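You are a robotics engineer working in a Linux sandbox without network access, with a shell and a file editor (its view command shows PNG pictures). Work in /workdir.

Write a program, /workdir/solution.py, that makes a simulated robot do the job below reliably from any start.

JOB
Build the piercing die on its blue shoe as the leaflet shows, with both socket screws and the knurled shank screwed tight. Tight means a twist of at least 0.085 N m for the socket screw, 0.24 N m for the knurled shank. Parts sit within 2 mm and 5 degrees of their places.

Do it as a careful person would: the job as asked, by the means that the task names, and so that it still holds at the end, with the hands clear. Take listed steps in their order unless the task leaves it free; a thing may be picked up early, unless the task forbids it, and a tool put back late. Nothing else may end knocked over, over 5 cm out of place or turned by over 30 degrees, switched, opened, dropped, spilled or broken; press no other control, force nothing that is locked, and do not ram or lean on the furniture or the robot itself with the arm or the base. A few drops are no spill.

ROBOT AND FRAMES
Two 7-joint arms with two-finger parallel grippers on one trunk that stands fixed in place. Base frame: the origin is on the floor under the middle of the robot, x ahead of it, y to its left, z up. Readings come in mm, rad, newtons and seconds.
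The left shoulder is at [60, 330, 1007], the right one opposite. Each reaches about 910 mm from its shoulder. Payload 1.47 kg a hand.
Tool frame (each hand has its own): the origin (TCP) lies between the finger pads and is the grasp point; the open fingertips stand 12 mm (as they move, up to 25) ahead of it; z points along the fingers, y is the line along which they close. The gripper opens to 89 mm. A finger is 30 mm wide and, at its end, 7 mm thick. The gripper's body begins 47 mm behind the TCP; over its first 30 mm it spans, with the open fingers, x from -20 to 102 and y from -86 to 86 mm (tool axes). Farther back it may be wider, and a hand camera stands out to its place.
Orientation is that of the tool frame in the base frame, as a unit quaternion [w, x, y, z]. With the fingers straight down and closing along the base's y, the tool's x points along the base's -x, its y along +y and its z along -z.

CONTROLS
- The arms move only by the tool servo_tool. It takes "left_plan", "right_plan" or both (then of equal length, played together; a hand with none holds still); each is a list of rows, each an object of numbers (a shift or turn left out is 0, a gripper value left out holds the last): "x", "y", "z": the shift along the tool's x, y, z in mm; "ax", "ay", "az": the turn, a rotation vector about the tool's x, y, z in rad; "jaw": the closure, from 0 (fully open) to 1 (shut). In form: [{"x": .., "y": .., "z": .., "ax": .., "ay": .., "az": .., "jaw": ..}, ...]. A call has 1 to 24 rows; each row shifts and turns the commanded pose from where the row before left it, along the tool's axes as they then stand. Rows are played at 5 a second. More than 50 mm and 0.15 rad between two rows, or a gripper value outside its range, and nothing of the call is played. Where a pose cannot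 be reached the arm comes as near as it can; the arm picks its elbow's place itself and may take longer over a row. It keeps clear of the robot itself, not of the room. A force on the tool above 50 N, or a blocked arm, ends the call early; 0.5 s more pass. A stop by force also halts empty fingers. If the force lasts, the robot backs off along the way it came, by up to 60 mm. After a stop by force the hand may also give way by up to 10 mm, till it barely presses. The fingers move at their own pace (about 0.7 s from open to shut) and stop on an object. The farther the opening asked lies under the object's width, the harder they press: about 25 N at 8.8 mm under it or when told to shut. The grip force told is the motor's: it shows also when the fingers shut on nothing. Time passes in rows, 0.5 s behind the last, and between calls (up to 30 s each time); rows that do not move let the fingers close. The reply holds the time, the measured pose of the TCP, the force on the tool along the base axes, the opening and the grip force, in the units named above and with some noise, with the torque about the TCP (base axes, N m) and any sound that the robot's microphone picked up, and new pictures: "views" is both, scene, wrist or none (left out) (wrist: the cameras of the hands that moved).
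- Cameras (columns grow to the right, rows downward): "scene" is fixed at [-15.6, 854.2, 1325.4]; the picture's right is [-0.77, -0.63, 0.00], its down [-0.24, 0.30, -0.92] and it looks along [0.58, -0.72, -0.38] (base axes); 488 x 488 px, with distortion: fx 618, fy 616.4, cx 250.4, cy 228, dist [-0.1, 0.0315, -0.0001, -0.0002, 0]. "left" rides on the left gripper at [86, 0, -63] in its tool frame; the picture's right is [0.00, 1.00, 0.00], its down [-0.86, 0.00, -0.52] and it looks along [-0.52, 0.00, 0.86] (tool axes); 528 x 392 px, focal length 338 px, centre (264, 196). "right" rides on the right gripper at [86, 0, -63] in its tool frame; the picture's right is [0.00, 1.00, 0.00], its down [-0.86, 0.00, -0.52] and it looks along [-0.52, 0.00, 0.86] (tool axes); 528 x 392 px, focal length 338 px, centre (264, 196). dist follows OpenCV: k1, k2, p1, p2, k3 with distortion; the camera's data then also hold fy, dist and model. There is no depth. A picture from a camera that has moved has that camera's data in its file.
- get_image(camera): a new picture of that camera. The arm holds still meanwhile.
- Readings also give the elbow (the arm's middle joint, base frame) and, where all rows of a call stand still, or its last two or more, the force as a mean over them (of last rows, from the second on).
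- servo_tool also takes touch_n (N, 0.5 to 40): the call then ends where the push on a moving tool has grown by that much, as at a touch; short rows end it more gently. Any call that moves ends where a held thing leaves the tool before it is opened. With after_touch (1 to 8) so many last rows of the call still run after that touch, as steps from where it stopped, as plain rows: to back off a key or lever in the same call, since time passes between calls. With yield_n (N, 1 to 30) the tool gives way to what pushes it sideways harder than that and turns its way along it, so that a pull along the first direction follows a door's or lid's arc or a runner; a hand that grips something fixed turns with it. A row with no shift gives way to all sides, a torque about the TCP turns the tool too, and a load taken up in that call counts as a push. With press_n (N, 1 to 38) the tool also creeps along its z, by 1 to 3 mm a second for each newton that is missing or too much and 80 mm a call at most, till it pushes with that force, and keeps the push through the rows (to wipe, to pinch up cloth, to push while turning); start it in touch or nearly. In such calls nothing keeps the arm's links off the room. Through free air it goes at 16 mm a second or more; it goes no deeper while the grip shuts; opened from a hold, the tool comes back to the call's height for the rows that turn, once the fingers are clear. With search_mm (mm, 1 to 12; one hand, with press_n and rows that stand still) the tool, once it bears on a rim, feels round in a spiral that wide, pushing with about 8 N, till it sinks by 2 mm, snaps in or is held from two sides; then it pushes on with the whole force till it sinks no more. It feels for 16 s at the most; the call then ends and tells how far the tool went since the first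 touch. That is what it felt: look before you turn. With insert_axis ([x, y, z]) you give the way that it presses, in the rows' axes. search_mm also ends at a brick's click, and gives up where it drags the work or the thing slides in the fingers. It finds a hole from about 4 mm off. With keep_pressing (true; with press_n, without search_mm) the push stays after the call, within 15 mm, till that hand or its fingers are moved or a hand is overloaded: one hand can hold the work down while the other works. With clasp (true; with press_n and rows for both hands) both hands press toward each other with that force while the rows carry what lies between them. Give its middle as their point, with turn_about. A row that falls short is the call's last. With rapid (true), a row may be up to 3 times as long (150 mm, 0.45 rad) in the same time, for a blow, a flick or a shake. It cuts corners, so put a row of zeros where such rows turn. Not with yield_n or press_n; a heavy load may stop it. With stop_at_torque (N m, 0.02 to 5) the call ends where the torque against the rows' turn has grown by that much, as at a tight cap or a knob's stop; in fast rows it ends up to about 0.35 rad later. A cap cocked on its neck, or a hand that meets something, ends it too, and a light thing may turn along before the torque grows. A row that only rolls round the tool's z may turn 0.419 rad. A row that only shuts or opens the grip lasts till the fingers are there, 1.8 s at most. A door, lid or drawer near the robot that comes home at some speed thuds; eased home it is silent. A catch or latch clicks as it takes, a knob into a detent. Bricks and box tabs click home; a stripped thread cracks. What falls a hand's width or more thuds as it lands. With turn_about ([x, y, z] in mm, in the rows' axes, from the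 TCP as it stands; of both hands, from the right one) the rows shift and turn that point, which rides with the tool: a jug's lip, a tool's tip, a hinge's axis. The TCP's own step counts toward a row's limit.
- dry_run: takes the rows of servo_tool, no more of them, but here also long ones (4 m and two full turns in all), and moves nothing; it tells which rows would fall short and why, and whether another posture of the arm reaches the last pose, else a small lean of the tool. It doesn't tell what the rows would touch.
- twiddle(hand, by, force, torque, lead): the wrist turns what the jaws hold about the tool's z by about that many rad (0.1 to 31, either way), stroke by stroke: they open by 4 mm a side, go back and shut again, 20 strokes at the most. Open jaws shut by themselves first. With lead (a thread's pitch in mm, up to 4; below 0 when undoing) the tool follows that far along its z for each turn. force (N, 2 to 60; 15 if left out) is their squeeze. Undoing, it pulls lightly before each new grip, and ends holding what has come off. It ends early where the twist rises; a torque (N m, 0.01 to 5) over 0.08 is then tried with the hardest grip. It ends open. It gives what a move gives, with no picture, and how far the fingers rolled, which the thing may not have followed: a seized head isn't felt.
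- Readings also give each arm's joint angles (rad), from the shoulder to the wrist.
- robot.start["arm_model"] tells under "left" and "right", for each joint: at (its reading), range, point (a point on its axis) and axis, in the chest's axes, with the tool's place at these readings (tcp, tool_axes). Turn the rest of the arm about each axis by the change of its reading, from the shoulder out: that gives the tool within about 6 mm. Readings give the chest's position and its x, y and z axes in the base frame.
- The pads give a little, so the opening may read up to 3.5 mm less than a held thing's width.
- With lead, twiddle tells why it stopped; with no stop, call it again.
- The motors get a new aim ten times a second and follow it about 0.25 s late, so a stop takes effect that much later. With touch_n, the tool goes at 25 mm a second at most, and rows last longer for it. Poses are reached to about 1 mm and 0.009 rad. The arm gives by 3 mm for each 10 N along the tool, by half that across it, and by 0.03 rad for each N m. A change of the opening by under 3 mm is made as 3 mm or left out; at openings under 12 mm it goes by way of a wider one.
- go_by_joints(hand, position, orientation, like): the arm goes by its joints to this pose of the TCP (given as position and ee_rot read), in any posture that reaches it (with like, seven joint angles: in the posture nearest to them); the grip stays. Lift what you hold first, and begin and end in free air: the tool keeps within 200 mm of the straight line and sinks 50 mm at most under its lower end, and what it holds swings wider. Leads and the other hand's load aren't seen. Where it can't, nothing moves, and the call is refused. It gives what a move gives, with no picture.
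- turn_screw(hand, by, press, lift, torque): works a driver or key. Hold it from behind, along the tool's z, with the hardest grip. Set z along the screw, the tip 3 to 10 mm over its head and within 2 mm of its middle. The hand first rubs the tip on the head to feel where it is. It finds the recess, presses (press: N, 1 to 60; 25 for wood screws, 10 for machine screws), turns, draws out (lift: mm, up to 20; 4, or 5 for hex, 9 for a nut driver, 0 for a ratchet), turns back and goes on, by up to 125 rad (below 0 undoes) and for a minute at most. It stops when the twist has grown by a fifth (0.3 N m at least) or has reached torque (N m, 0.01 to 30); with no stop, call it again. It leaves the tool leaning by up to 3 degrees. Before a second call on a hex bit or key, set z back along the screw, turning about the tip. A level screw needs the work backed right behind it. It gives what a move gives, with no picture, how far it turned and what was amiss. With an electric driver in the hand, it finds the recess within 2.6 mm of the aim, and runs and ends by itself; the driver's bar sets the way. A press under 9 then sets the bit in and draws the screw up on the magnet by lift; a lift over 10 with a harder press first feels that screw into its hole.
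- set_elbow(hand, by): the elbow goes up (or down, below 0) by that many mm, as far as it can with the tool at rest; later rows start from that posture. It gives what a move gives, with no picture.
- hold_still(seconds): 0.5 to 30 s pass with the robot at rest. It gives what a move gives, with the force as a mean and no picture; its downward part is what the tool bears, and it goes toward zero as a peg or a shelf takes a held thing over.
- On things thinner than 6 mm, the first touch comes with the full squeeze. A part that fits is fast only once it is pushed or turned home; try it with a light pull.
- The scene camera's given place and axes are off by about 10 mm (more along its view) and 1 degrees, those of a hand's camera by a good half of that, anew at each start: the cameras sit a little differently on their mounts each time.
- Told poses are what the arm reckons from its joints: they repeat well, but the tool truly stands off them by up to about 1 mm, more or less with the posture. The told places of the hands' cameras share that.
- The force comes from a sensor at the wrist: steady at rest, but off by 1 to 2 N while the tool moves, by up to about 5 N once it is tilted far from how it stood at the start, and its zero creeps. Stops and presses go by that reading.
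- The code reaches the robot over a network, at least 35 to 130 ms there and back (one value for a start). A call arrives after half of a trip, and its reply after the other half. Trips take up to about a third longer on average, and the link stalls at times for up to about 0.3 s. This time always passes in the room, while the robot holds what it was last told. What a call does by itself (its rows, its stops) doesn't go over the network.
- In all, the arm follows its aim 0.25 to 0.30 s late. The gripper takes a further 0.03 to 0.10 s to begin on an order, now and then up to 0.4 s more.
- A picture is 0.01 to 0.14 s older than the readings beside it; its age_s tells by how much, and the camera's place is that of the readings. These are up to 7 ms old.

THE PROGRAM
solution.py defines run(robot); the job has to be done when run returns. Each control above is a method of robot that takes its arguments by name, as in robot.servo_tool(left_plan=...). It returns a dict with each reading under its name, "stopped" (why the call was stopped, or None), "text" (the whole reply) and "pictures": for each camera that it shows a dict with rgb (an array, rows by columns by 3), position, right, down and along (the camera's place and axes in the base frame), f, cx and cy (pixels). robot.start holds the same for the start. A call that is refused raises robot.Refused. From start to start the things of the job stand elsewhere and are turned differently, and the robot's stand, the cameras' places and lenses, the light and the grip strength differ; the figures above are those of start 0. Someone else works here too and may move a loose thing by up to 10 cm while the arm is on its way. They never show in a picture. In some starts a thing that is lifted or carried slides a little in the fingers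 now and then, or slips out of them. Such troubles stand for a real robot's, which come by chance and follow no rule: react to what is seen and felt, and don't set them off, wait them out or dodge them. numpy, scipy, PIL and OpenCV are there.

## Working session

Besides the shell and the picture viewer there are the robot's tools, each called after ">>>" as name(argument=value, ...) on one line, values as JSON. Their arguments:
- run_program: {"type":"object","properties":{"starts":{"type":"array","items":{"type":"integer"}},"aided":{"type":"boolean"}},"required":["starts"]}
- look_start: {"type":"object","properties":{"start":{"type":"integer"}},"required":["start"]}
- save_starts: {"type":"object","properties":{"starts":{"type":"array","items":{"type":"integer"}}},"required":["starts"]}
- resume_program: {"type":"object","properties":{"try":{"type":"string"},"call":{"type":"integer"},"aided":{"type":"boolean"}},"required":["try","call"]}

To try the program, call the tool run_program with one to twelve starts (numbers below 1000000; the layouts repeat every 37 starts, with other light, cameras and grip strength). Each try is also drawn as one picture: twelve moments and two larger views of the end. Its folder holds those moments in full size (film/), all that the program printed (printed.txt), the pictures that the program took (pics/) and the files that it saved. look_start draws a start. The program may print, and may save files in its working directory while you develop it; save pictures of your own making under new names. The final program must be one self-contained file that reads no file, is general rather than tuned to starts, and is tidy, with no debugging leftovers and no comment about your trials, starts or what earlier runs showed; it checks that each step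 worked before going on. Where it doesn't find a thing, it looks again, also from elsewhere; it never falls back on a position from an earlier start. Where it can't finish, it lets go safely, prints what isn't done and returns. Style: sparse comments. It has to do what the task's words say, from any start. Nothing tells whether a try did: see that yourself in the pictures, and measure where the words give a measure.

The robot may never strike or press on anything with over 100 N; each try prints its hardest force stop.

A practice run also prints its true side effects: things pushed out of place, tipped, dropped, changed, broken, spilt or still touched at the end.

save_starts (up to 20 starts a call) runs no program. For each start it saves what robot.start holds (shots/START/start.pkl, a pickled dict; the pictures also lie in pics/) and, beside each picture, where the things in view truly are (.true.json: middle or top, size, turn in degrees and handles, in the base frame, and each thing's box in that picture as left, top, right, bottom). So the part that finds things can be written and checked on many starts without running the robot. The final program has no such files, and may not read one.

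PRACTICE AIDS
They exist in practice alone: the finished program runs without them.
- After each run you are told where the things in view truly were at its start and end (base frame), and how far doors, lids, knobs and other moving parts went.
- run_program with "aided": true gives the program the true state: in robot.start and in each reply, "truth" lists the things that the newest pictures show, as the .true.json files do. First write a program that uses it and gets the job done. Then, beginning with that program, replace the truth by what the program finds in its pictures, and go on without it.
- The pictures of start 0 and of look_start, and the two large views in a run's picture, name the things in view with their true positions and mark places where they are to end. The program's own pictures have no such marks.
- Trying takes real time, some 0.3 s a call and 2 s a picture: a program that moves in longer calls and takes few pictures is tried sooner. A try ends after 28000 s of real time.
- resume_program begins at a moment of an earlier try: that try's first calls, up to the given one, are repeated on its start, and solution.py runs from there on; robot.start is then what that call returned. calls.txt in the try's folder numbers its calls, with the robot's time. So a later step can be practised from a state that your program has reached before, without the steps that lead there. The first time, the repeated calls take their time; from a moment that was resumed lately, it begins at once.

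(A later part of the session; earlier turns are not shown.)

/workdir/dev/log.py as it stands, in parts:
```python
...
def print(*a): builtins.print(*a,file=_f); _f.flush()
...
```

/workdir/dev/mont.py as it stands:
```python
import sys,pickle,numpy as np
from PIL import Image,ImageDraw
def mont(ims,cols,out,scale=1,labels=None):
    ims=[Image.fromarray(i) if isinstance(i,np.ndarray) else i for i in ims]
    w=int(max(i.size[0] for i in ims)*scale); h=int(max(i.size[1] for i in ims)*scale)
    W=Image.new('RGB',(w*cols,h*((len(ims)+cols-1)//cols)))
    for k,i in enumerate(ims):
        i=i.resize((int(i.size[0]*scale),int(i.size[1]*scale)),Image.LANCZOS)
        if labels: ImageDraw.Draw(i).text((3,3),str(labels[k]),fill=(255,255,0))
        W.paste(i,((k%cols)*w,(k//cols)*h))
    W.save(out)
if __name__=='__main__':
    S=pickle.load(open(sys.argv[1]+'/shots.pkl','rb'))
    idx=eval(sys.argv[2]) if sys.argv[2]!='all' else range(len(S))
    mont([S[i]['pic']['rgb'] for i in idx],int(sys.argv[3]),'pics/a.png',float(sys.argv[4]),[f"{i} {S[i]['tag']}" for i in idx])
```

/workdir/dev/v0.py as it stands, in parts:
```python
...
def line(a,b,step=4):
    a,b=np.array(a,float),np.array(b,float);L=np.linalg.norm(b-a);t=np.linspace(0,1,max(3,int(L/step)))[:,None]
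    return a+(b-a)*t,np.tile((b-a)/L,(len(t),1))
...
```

```bash
cd /workdir; for s in 13 5 16 6 19 34 27 28; do echo == $s; cut -c1-260 runs/007_start$s/log.txt | grep -v '^shot\|^joints\|^{' | sed -e 's/real.*//' ; done | sed -E 's/w ([0-9.]+) \[[^]]*\]/w \1/' | cut -c1-230
```

```text
== 13
go left [ 360  390 1000] err [-0.3 -0.5 -0.6] [-0.0017 -0.0036  0.0013] t 10.5 F [-0.1, -0.2, 0.2] [0.04, -0.02, 0.0] w 88.8 [] 
go left [ 360  390 1000] err [-0.2 -0.3 -0.7] [ 0.0026 -0.0012 -0.0036] t 14.3 F [0.1, -0.1, -0.1] [0.02, 0.02, 0.0] w 88.8 [] 
go left [ 360  390 1000] err [-0.3 -0.2 -0.4] [ 0.0001 -0.0045 -0.0014] t 18.2 F [-0.3, 0.1, 0.1] [-0.01, -0.05, 0.0] w 0.0 [] 
go left [ 360  390 1000] err [-0.3 -0.2 -0.3] [ 0.0001 -0.0045 -0.0014] t 20.5 F [-0.2, -0.2, 0.1] [0.03, -0.03, 0.0] w 53.2 [] 
slack 16.33084481870128 [ 0.16795345  0.17660627 -0.96984631]
go right [ 737.6 -163.4  902.9] err [ 0.02  0.18 -0.23] [-0.0028 -0.0005  0.0011] t 23.5 F [0.1, 0.1, -0.2] [0.0, 0.0, 0.0] w 66.8 [] 
go right [ 797.6 -163.4  812.9] err [1.32 0.38 3.57] [-0.0011 -0.0047 -0.0005] t 24.7 F [0.7, 0.3, 1.4] [-0.05, 0.09, 0.02] w 66.8 [] 
go right [ 797.6 -163.4  772.9] err [ 1.02 -0.22  8.67] [-0.0026  0.0026 -0.0014] t 27.1 F [0.9, 0.3, 1.1] [-0.07, 0.09, -0.01] w 66.8 ["stopped in row 2 (right hand): the force on the tool changed by as much a
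play right [800.2, -163.1, 786.3] [0.003, 0.69, 0.713, 0.127] w 0.0 21.1 t 29.3 F [1.0, 0.6, 4.8] [-0.03, 0.04, 0.02] [] 
[0.9, 0.7, 4.7] [-0.05, 0.07, 0.02]
go right [ 797.6 -163.4  812.9] err [ 0.42 -0.22  0.37] [ 0.002  -0.0044 -0.0031] t 32.7 F [0.5, 0.0, -0.1] [0.0, 0.06, 0.02] w 0.0 [] 
[('punch plate', [862.0, 63.0, 758.0], -98.0, 0), ('backing plate', [844.0, -161.0, 750.0], -89.0, 16), ('plate rest', [801.0, -167.0, 746.0], -89.0, 0)]
[0.7, 0.2, -0.2] [-0.03, 0.09, 0.01] 0.0
go right [ 697.6 -163.4  912.9] err [-0.08  0.88 -0.83] [ 0.002  -0.0044 -0.0031] t 36.9 F [0.2, -0.1, -0.3] [0.03, 0.01, 0.01] w 0.0 [] 
go right [ 600 -100  950] err [-0.2  0.5 -1.1] [ 0.002  -0.0044 -0.0031] t 38.5 F [0.3, 0.1, 0.0] [0.0, 0.05, 0.01] w 0.0 [] 
[0.4, 0.0, -0.1] [0.0, 0.06, 0.01] 0.0
held [('punch plate', [862.0, 63.0, 758.0], -98.0, 0), ('backing plate', [844.0, -161.0, 750.0], -89.0, 16)]
== 5
slack 27.3649037599007 [ 0.28432548  0.39088127 -0.8754261 ]
go right [ 753.3 -126.5  904.5] err [ 0.19 -0.38  0.39] [-0.0016 -0.0037  0.    ] t 10.3 F [0.4, -0.2, 0.2] [-0.01, 0.06, 0.03] w 66.9 [] 
go right [ 813.3 -126.5  814.5] err [0.19 0.42 0.69] [-0.0012 -0.0031 -0.0027] t 12.3 F [0.1, 0.2, 0.2] [-0.06, 0.03, 0.0] w 66.9 [] 
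go right [ 813.3 -126.5  774.5] err [ 0.39  0.02 -0.11] [-0.0012 -0.0031 -0.0027] t 15.4 F [0.5, 0.4, 0.2] [-0.08, 0.08, 0.03] w 66.9 [] 
play right [813.5, -126.4, 774.4] [-0.045, 0.707, 0.662, 0.247] w 46.5 27.5 t 17.1 F [1.8, 0.5, 0.1] [-0.02, 0.0, 0.03] [] 
[1.1, 0.5, 0.3] [-0.09, -0.06, -0.02]
go right [ 813.3 -126.5  814.5] err [ 0.09 -0.08 -0.21] [ 0.0007 -0.0017 -0.0036] t 20.5 F [0.3, 0.0, -5.5] [-0.02, 0.07, 0.02] w 46.5 [] 
[('punch plate', [871.0, 104.0, 758.0], -84.0, 0), ('backing plate', [819.0, -127.0, 796.0], -97.0, 0), ('plate rest', [819.0, -126.0, 746.0], -97.0, 0), ('plate rest', [871.0, 104.0, 746.0], -84.0, 0)]
[0.7, 0.0, -5.4] [-0.02, 0.13, 0.05] 46.5
go right [ 713.3 -126.5  914.5] err [-0.71 -0.08 -0.11] [-0.0025 -0.0017 -0.0026] t 24.8 F [0.2, 0.1, -5.0] [-0.07, 0.09, 0.02] w 46.5 [] 
go right [ 600 -100  950] err [-0.2 -0.2 -0.3] [ 0.0007 -0.0017 -0.0036] t 26.4 F [0.5, 0.0, -5.4] [-0.03, 0.1, 0.04] w 46.5 [] 
[0.0, -0.1, -5.5] [-0.01, 0.04, 0.01] 46.5
held [('punch plate', [871.0, 104.0, 758.0], -84.0, 0), ('backing plate', [605.0, -100.0, 931.0], -97.0, 0), ('plate rest', [819.0, -126.0, 746.0], -97.0, 0)]
== 16
slack 22.850728107471923 [ 0.30521248  0.04834091 -0.95105652]
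go right [ 763.3 -201.7  900. ] err [ 0.65 -0.01  0.33] [0.0031 0.0039 0.0025] t 10.8 F [-0.5, 0.2, 0.3] [0.02, -0.09, -0.01] w 66.8 [] 
go right [ 823.3 -201.7  810. ] err [1.05 0.79 3.33] [-0.0036 -0.0008  0.0014] t 12.0 F [-0.3, 0.0, 0.5] [0.05, -0.06, 0.0] w 66.8 [] 
go right [ 823.3 -201.7  770. ] err [-0.45 -0.01  0.53] [-0.002   0.0005  0.0003] t 14.5 F [0.2, 0.1, 0.8] [0.08, -0.06, -0.01] w 66.8 [] 
play right [823.2, -201.6, 771.4] [0.102, 0.641, 0.751, 0.119] w 45.8 27.9 t 16.1 F [-1.5, 0.0, 2.8] [0.02, -0.05, -0.04] [] 
[-1.2, -0.2, 2.6] [0.06, -0.08, -0.01]
go right [ 823.3 -201.7  810. ] err [-0.35 -0.01 -0.57] [-0.0007  0.002   0.0006] t 19.5 F [-0.4, 0.1, -6.0] [0.06, -0.07, -0.01] w 45.8 [] 
[('punch plate', [853.0, 73.0, 758.0], -82.0, 0), ('backing plate', [828.0, -206.0, 795.0], -81.0, 0)]
[-0.5, 0.1, -6.0] [0.06, -0.07, -0.01] 45.8
go right [ 723.3 -201.7  910. ] err [-0.25 -0.11 -0.57] [-0.0007  0.002   0.0006] t 23.9 F [-0.4, -0.1, -6.0] [0.07, -0.05, 0.0] w 45.8 [] 
go right [ 600 -100  950] err [-0.5 -0.3  0.1] [-0.001   0.0022  0.0019] t 25.7 F [-0.4, -0.1, -6.1] [0.09, -0.06, 0.0] w 45.8 [] 
[-0.3, 0.0, -6.2] [0.08, -0.06, 0.0] 45.8
held [('punch plate', [853.0, 73.0, 758.0], -82.0, 0), ('backing plate', [605.0, -105.0, 935.0], -81.0, 0)]
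== 6
slack 50.955246993086234 [ 0.39843967  0.41259636 -0.81915204]
go right [ 759.7 -175.4  905.8] err [-0.27  0.42 -0.61] [-0.0017  0.001   0.0005] t 9.6 F [-0.2, -0.1, -0.3] [0.03, -0.04, -0.01] w 66.7 [] 
go right [ 819.7 -175.4  815.8] err [ 0.53 -0.58  1.19] [-0.0004 -0.0005 -0.0015] t 11.6 F [0.2, 0.0, 0.2] [-0.02, 0.04, 0.02] w 66.7 [] 
go right [ 819.7 -175.4  775.8] err [ 0.53  0.82 28.79] [-0.0039  0.0028 -0.0024] t 13.2 F [-0.2, 0.5, 0.0] [-0.04, -0.03, -0.03] w 66.7 ["stopped in row 1 (right hand): the force on the tool changed by as muc
play right [819.8, -175.1, 804.8] [-0.114, 0.879, 0.372, 0.274] w 0.0 21.7 t 15.9 F [0.7, 1.1, 1.2] [-0.15, 0.17, -0.03] [] 
[0.6, 0.5, 1.5] [-0.13, 0.16, 0.0]
go right [ 819.7 -175.4  815.8] err [-0.87 -0.78 -0.41] [-0.0031  0.0011 -0.0026] t 19.0 F [0.3, -0.3, 0.0] [0.02, 0.03, 0.03] w 0.0 [] 
[('punch plate', [882.0, 83.0, 758.0], -85.0, 0), ('backing plate', [822.0, -173.0, 757.0], -99.0, 0)]
[0.1, -0.2, 0.0] [0.03, 0.01, 0.03] 0.0
go right [ 719.7 -175.4  915.8] err [-0.57 -0.48 -0.61] [-0.0049  0.0003 -0.0031] t 23.3 F [0.2, -0.1, 0.1] [-0.01, 0.03, 0.02] w 0.0 [] 
go right [ 600 -100  950] err [-0.4 -0.5 -0.6] [-0.0031  0.0011 -0.0026] t 25.2 F [0.4, -0.1, 0.2] [-0.01, 0.07, 0.03] w 0.0 [] 
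[0.5, 0.1, 0.2] [-0.03, 0.07, 0.02] 0.0
held [('punch plate', [882.0, 83.0, 758.0], -85.0, 0), ('backing plate', [822.0, -173.0, 757.0], -99.0, 0)]
== 19
slack 47.880795910063966
go right [783.5 -87.5 913.3] err [-0.43 -0.44  0.52] [ 0.0007 -0.001  -0.0011] t 10.5 F [-0.1, 0.3, -0.1] [-0.05, -0.03, -0.03] w 0.0 [] 
go right [843.5 -87.5 803.3] err [-0.33 -0.44 -0.08] [ 0.0007 -0.001  -0.0011] t 12.7 F [-0.4, 0.0, -0.2] [-0.01, -0.07, 0.0] w 0.0 [] 
go right [843.5 -87.5 783.3] err [-0.23 -0.54  0.32] [ 0.0004  0.0008 -0.001 ] t 14.4 F [0.0, 0.2, -0.4] [-0.03, -0.05, -0.02] w 0.0 [] 
go right [835.2 -87.5 783.3] err [0.5  0.16 1.52] [ 0.0029 -0.0033 -0.0002] t 15.7 F [1.3, 1.0, 1.3] [0.01, -0.07, -0.03] w 0.0 [] 
go right [826.9 -87.5 783.3] err [ 0.44 -0.24  0.42] [ 0.0025 -0.0008 -0.0003] t 16.9 F [0.7, 0.1, 0.8] [0.0, -0.04, 0.0] w 0.0 [] 
go right [818.5 -87.5 783.3] err [ 0.37 -0.64  0.52] [ 0.0025 -0.0008 -0.0003] t 18.1 F [0.9, -0.8, 0.2] [0.01, -0.04, 0.02] w 0.0 [] 
go right [810.2 -87.5 783.3] err [0.5  0.16 0.42] [ 0.0025 -0.0008 -0.0003] t 19.4 F [1.0, 0.4, 0.2] [0.02, -0.02, 0.02] w 0.0 [] 
go right [801.9 -87.5 783.3] err [ 0.54 -0.94  0.12] [ 0.0025 -0.0008 -0.0003] t 20.6 F [0.6, -0.5, -0.2] [0.01, -0.09, 0.0] w 0.0 [] 
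go right [793.5 -87.5 783.3] err [-0.03  0.76  0.22] [ 0.0025 -0.0008 -0.0003] t 21.9 F [0.3, 0.5, 0.0] [0.01, -0.05, -0.01] w 0.0 [] 
go right [783.5 -87.5 903.3] err [-0.33 -0.34  0.32] [-0.0001 -0.0011  0.0007] t 23.3 F [-0.3, 0.0, 0.3] [-0.01, -0.01, -0.01] w 88.8 [] 
go right [ 780 -200  930] err [-0.2 -0.2  0.4] [ 0.0012 -0.0038 -0.0038] t 24.7 F [0.2, 0.1, -0.5] [-0.02, -0.03, -0.02] w 88.8 [] 
after [('punch plate', [855.0, 69.0, 758.0], -100.0, 0), ('backing plate', [821.0, -169.0, 757.0], -80.0, 0), ('plate rest', [838.0, -170.0, 746.0], -96.0, 0)]
== 34
slack 30.330081448120723
go right [ 821.3 -171.8  904.1] err [-0.1  -0.13 -0.29] [-0.0023  0.0028 -0.0022] t 9.7 F [-0.3, 0.0, -0.8] [0.04, -0.1, 0.0] w 88.8 [] 
go right [ 881.3 -171.8  794.1] err [-0.4   0.17 -0.29] [-0.002   0.0002 -0.0021] t 11.2 F [-0.5, -0.1, -0.3] [0.02, -0.09, -0.01] w 88.8 [] 
go right [ 881.3 -171.8  774.1] err [-0.2   0.17  0.81] [-0.002   0.0002 -0.0021] t 12.8 F [-0.3, 0.1, -0.4] [0.0, -0.08, -0.03] w 88.8 [] 
go right [ 872.4 -173.8  774.1] err [0.53 0.14 1.71] [-0.0018 -0.0016 -0.0022] t 14.0 F [2.1, 0.9, 0.9] [0.03, -0.12, -0.02] w 88.8 [] 
go right [ 863.4 -175.9  774.1] err [0.07 0.1  1.51] [-0.0018 -0.0016 -0.0022] t 15.2 F [1.9, 1.0, 2.2] [-0.01, -0.07, -0.03] w 88.8 [] 
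go right [ 854.5 -178.   774.1] err [0.4  0.06 1.61] [-0.002   0.0002 -0.0021] t 16.4 F [2.1, 0.6, 2.2] [0.04, -0.08, -0.01] w 88.8 [] 
go right [ 845.6 -180.   774.1] err [ 0.13 -0.18  0.71] [-0.0022  0.0021 -0.002 ] t 18.4 F [-0.4, -0.1, -0.3] [0.01, -0.06, -0.01] w 88.8 [] 
go right [ 836.6 -182.1  774.1] err [-0.44 -0.02  1.21] [-0.0024  0.001  -0.0067] t 20.4 F [0.9, 1.4, 1.9] [0.05, -0.02, -0.14] w 88.8 [] 
go right [ 827.7 -184.1  774.1] err [-1.21 -0.65 -0.19] [-0.002   0.0002 -0.0021] t 21.5 F [-0.2, -0.2, -0.3] [0.03, -0.05, 0.01] w 88.8 [] 
go right [ 817.7 -184.1  894.1] err [-0.91 -0.45 -0.09] [-0.002   0.0002 -0.0021] t 22.9 F [-0.3, 0.0, -0.3] [0.02, -0.08, -0.01] w 88.8 [] 
go right [ 780 -200  930] err [-1.4 -0.5 -0.3] [ 0. -0.  0.] t 24.1 F [-0.4, -0.1, -0.5] [0.03, -0.09, 0.0] w 88.8 [] 
after [('punch plate', [852.0, 98.0, 758.0], -82.0, 0), ('backing plate', [806.0, -190.0, 744.0], -78.0, 0)]
== 27
slack 24.600098677218398
go right [ 823.  -157.5  904.1] err [0.11 0.39 2.01] [-0.     -0.0017 -0.003 ] t 9.5 F [0.8, 0.9, 0.7] [-0.12, 0.1, -0.05] w 88.8 [] 
go right [ 883.  -157.5  794.1] err [-0.69 -0.51 -0.49] [-0.0019 -0.0001  0.0008] t 11.0 F [0.2, 0.5, -0.1] [-0.07, -0.01, -0.04] w 88.8 [] 
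go right [ 883.  -157.5  774.1] err [-0.09 -0.61  0.61] [-0.0031  0.0004 -0.0021] t 12.6 F [0.4, 0.4, -0.3] [-0.05, 0.0, -0.01] w 88.8 [] 
go right [ 874.4 -160.8  774.1] err [ 0.07 -0.63  1.41] [-0.0026 -0.0022 -0.0019] t 13.8 F [2.6, 1.8, 2.5] [-0.08, 0.02, -0.02] w 88.8 [] 
go right [ 865.9 -164.1  774.1] err [ 0.43 -0.14  1.91] [-0.0026 -0.0022 -0.0019] t 15.0 F [2.6, 1.4, 2.5] [-0.04, -0.05, -0.04] w 88.8 [] 
go right [ 857.3 -167.3  774.1] err [0.19 0.34 2.61] [-0.0004 -0.0036 -0.0013] t 16.2 F [3.1, 1.6, 2.7] [-0.07, 0.0, -0.02] w 88.8 [] 
go right [ 848.8 -170.6  774.1] err [-0.36 -0.27  1.61] [-0.0076  0.0105 -0.001 ] t 17.4 F [2.9, 1.8, 2.8] [-0.34, 0.5, -0.04] w 88.8 [] 
go right [ 840.2 -173.9  774.1] err [ 0.7  -0.29  3.41] [-0.0087  0.0103 -0.0036] t 18.6 F [4.8, 2.1, 3.4] [-0.32, 0.48, -0.12] w 88.8 [] 
go right [ 831.6 -177.2  774.1] err [ 2.16 -1.1   5.51] [-0.0067  0.0024 -0.01  ] t 19.8 F [8.1, 2.5, 4.5] [-0.29, 0.46, -0.28] w 88.3 [] 
go right [ 821.6 -177.2  894.1] err [-1.34 -1.    0.31] [-0.0019 -0.0001  0.0008] t 21.2 F [0.4, 0.8, 0.2] [-0.09, 0.04, -0.06] w 88.8 [] 
go right [ 780 -200  930] err [-1.1 -0.4  0.7] [ 0.0006  0.0019 -0.0019] t 22.7 F [0.3, 1.2, -0.4] [-0.15, -0.01, -0.09] w 88.8 [] 
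after [('punch plate', [877.0, 102.0, 758.0], -87.0, 0), ('backing plate', [804.0, -192.0, 750.0], -77.0, 16)]
== 28
slack 50.759540271923015
go right [ 786.7 -108.4  913.3] err [-0.03 -0.05 -0.08] [-0.0004 -0.0011 -0.0037] t 10.3 F [0.4, 0.5, 0.0] [-0.05, 0.06, -0.04] w 0.0 [] 
go right [ 846.7 -108.4  803.3] err [ 0.07 -0.95 -0.28] [-0.0004 -0.0011 -0.0037] t 11.8 F [0.3, 0.4, 0.4] [-0.04, 0.1, -0.03] w 0.0 [] 
go right [ 846.7 -108.4  783.3] err [ 0.57 -0.35  0.22] [-0.0004 -0.0011 -0.0037] t 14.2 F [0.3, 0.2, 0.3] [-0.02, 0.08, -0.01] w 0.0 [] 
go right [ 843.4 -101.5  783.3] err [ 0.06 -0.87  0.42] [-0.0022 -0.0014 -0.0045] t 15.3 F [0.9, -0.9, 0.5] [-0.12, 0.08, -0.08] w 0.0 [] 
go right [840.1 -94.7 783.3] err [ 0.55 -0.7   0.92] [-0.0022 -0.0014 -0.0045] t 16.3 F [0.4, -2.1, 2.5] [-0.1, 0.1, -0.04] w 0.0 [] 
go right [836.9 -87.9 783.3] err [ 0.15 -1.23  0.82] [-0.0022 -0.0014 -0.0045] t 17.3 F [1.2, -1.9, 2.3] [-0.09, 0.08, -0.04] w 0.0 [] 
go right [833.6 -81.  783.3] err [ 0.24 -0.36  0.22] [-0.003  -0.0015 -0.0026] t 18.3 F [1.4, -1.3, 1.6] [-0.09, 0.06, -0.05] w 0.0 [] 
go right [830.3 -74.2 783.3] err [-0.17 -1.29  0.12] [-0.0022 -0.0014 -0.0045] t 19.3 F [0.0, -1.9, 1.7] [-0.08, 0.04, -0.05] w 0.0 [] 
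go right [827.  -67.4 783.3] err [ 0.62 -1.52  0.32] [-0.0022 -0.0014 -0.0045] t 20.3 F [0.3, -2.3, 1.5] [-0.07, 0.04, -0.04] w 0.0 [] 
go right [817.  -67.4 903.3] err [-0.18 -0.22 -1.98] [ 0.003   0.0012 -0.0021] t 22.3 F [0.2, 0.7, 0.2] [-0.07, 0.06, -0.05] w 88.9 [] 
go right [ 780 -200  930] err [ 0.6  0.  -0.3] [ 0.0019 -0.      0.0006] t 24.5 F [0.2, 0.4, 0.0] [-0.05, 0.04, -0.04] w 88.9 [] 
after [('punch plate', [852.0, 86.0, 758.0], -87.0, 0), ('backing plate', [829.0, -151.0, 757.0], -93.0, 0)]
```

```bash
cd /workdir; python3 dev/mont.py runs/007_start13 "[0,1,2,3]" 2 1.8
```

```text
(no output)
```

View /workdir/pics/a.png

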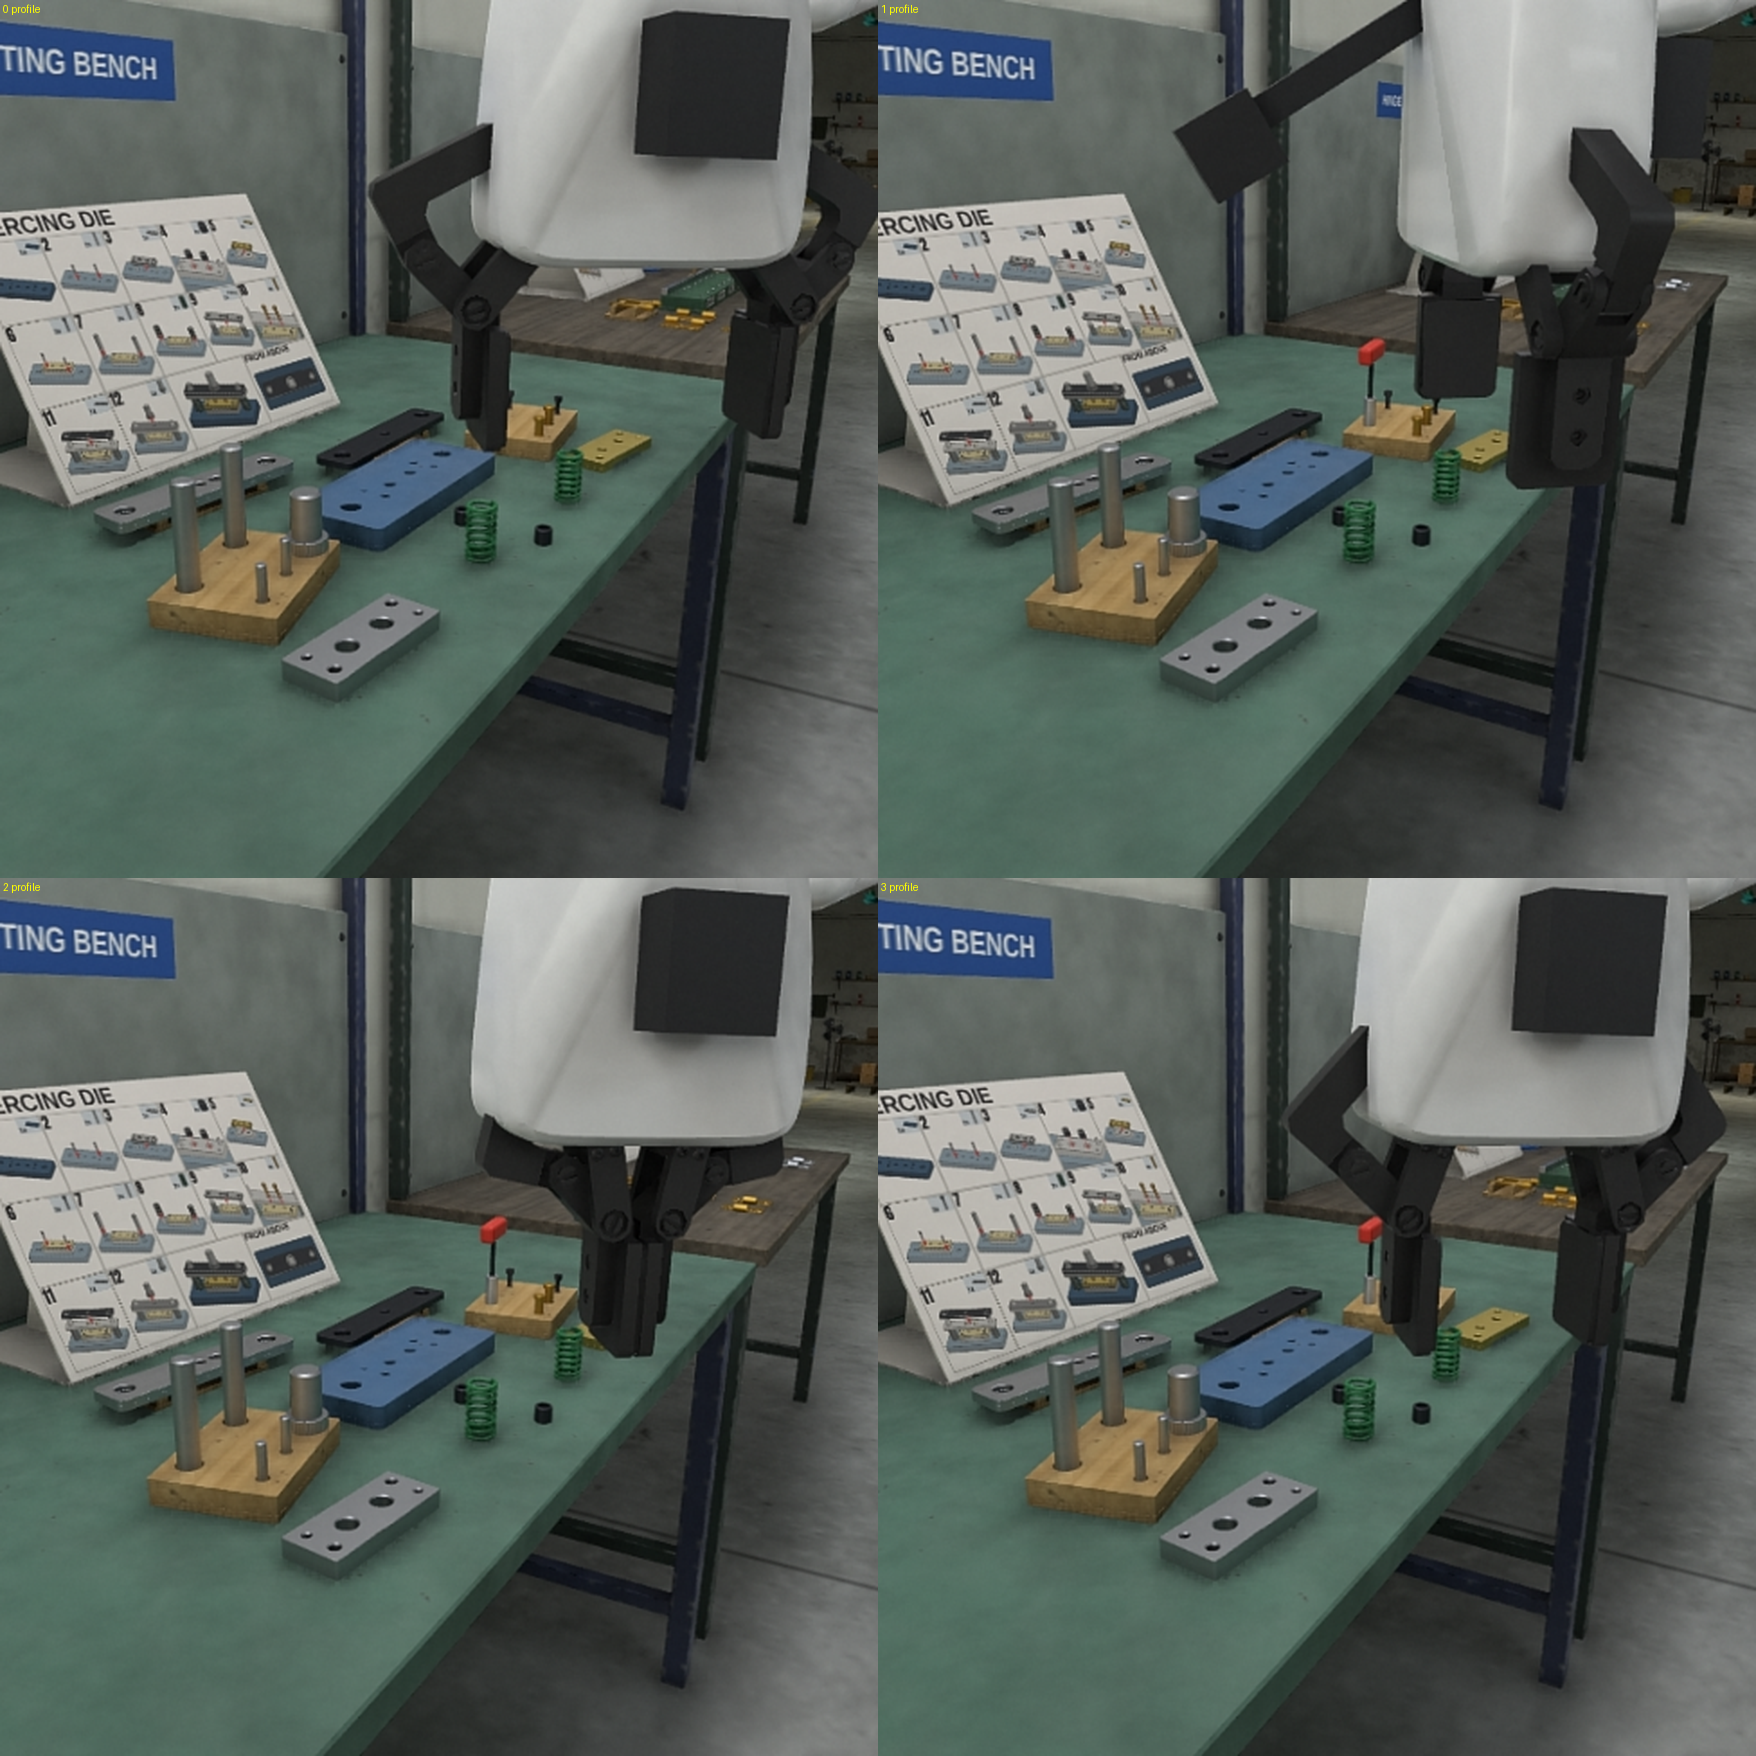

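```bash
cd /workdir; cat > dev/t6.py <<'E'
import pickle,numpy as np,cv2
from scipy.spatial.transform import Rotation as Rot
from scipy.optimize import least_squares
from mont import mont
S=pickle.load(open('../runs/007_start13/shots.pkl','rb'))[:4]
def q2R(q): return Rot.from_quat([q[1],q[2],q[3],q[0]]).as_matrix()
def boxes(w):
    tip=25-13*(w/89)**2.6; h=w/2
    B=[]
    for s in(-1,1):
        B+=[(-15,15,s*h,s*(h+7),tip-42,tip),(-9,9,s*(h+7),s*(h+13),tip-45,tip-9),(-13,13,s*max(h-8,0),s*(h+20),tip-60,tip-42),(-13,13,s*20,s*(h+42),tip-95,tip-57)]
    B+=[(-22,22,-50,50,-75,-50),(-38,38,-52,52,-150,-75),(-60,-38,-20,20,-135,-88),(68,104,-22,22,-84,-46),(30,80,-8,8,-115,-70)]
    return B
ims=[]
for s in S:
    p=s['pic']; Rc=np.stack([p['right'],p['down'],p['along']],1); pc=np.array(p['position'])
    pt=np.array(s['last']['left_position']); Rt=q2R(s['last']['left_ee_rot']); w=s['last']['left_width']
    K=np.array([[p['f'],0,p['cx']],[0,p.get('fy',p['f']),p['cy']],[0,0,1]]); D=np.array(p.get('dist',[0]*5),float)
    def pr(P): return (cv2.projectPoints((np.array(P,float)@Rt.T+pt-pc)@Rc,np.zeros(3),np.zeros(3),K,D)[0][:,0])
    im=cv2.resize(p['rgb'],None,fx=3,fy=3,interpolation=cv2.INTER_CUBIC); im=(255*(im/255)**0.6).astype('u1')
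    if s is S[0]:
        sh=np.array([637,1357-878])/1.8-(cv2.projectPoints(((np.array([[-15,0,25.]])@Rt.T+pt-pc)@Rc),np.zeros(3),np.zeros(3),K,D)[0][0,0]); print(sh)
    for b in boxes(w):
        P=[[b[i],b[2+j],b[4+k]] for i in(0,1) for j in(0,1) for k in(0,1)]
        q=((pr(P)+sh)*3).astype(int)
        for i in range(8):
            for m in(1,2,4):
                if not i&m: cv2.line(im,tuple(q[i]),tuple(q[i|m]),(255,0,0),1,cv2.LINE_AA)
    ims.append(im[:850,450:])
mont(ims,2,'../pics/a.png',0.9)
E
cd dev; python3 t6.py
```

```text
[-6.08208903 -3.03593494]
```

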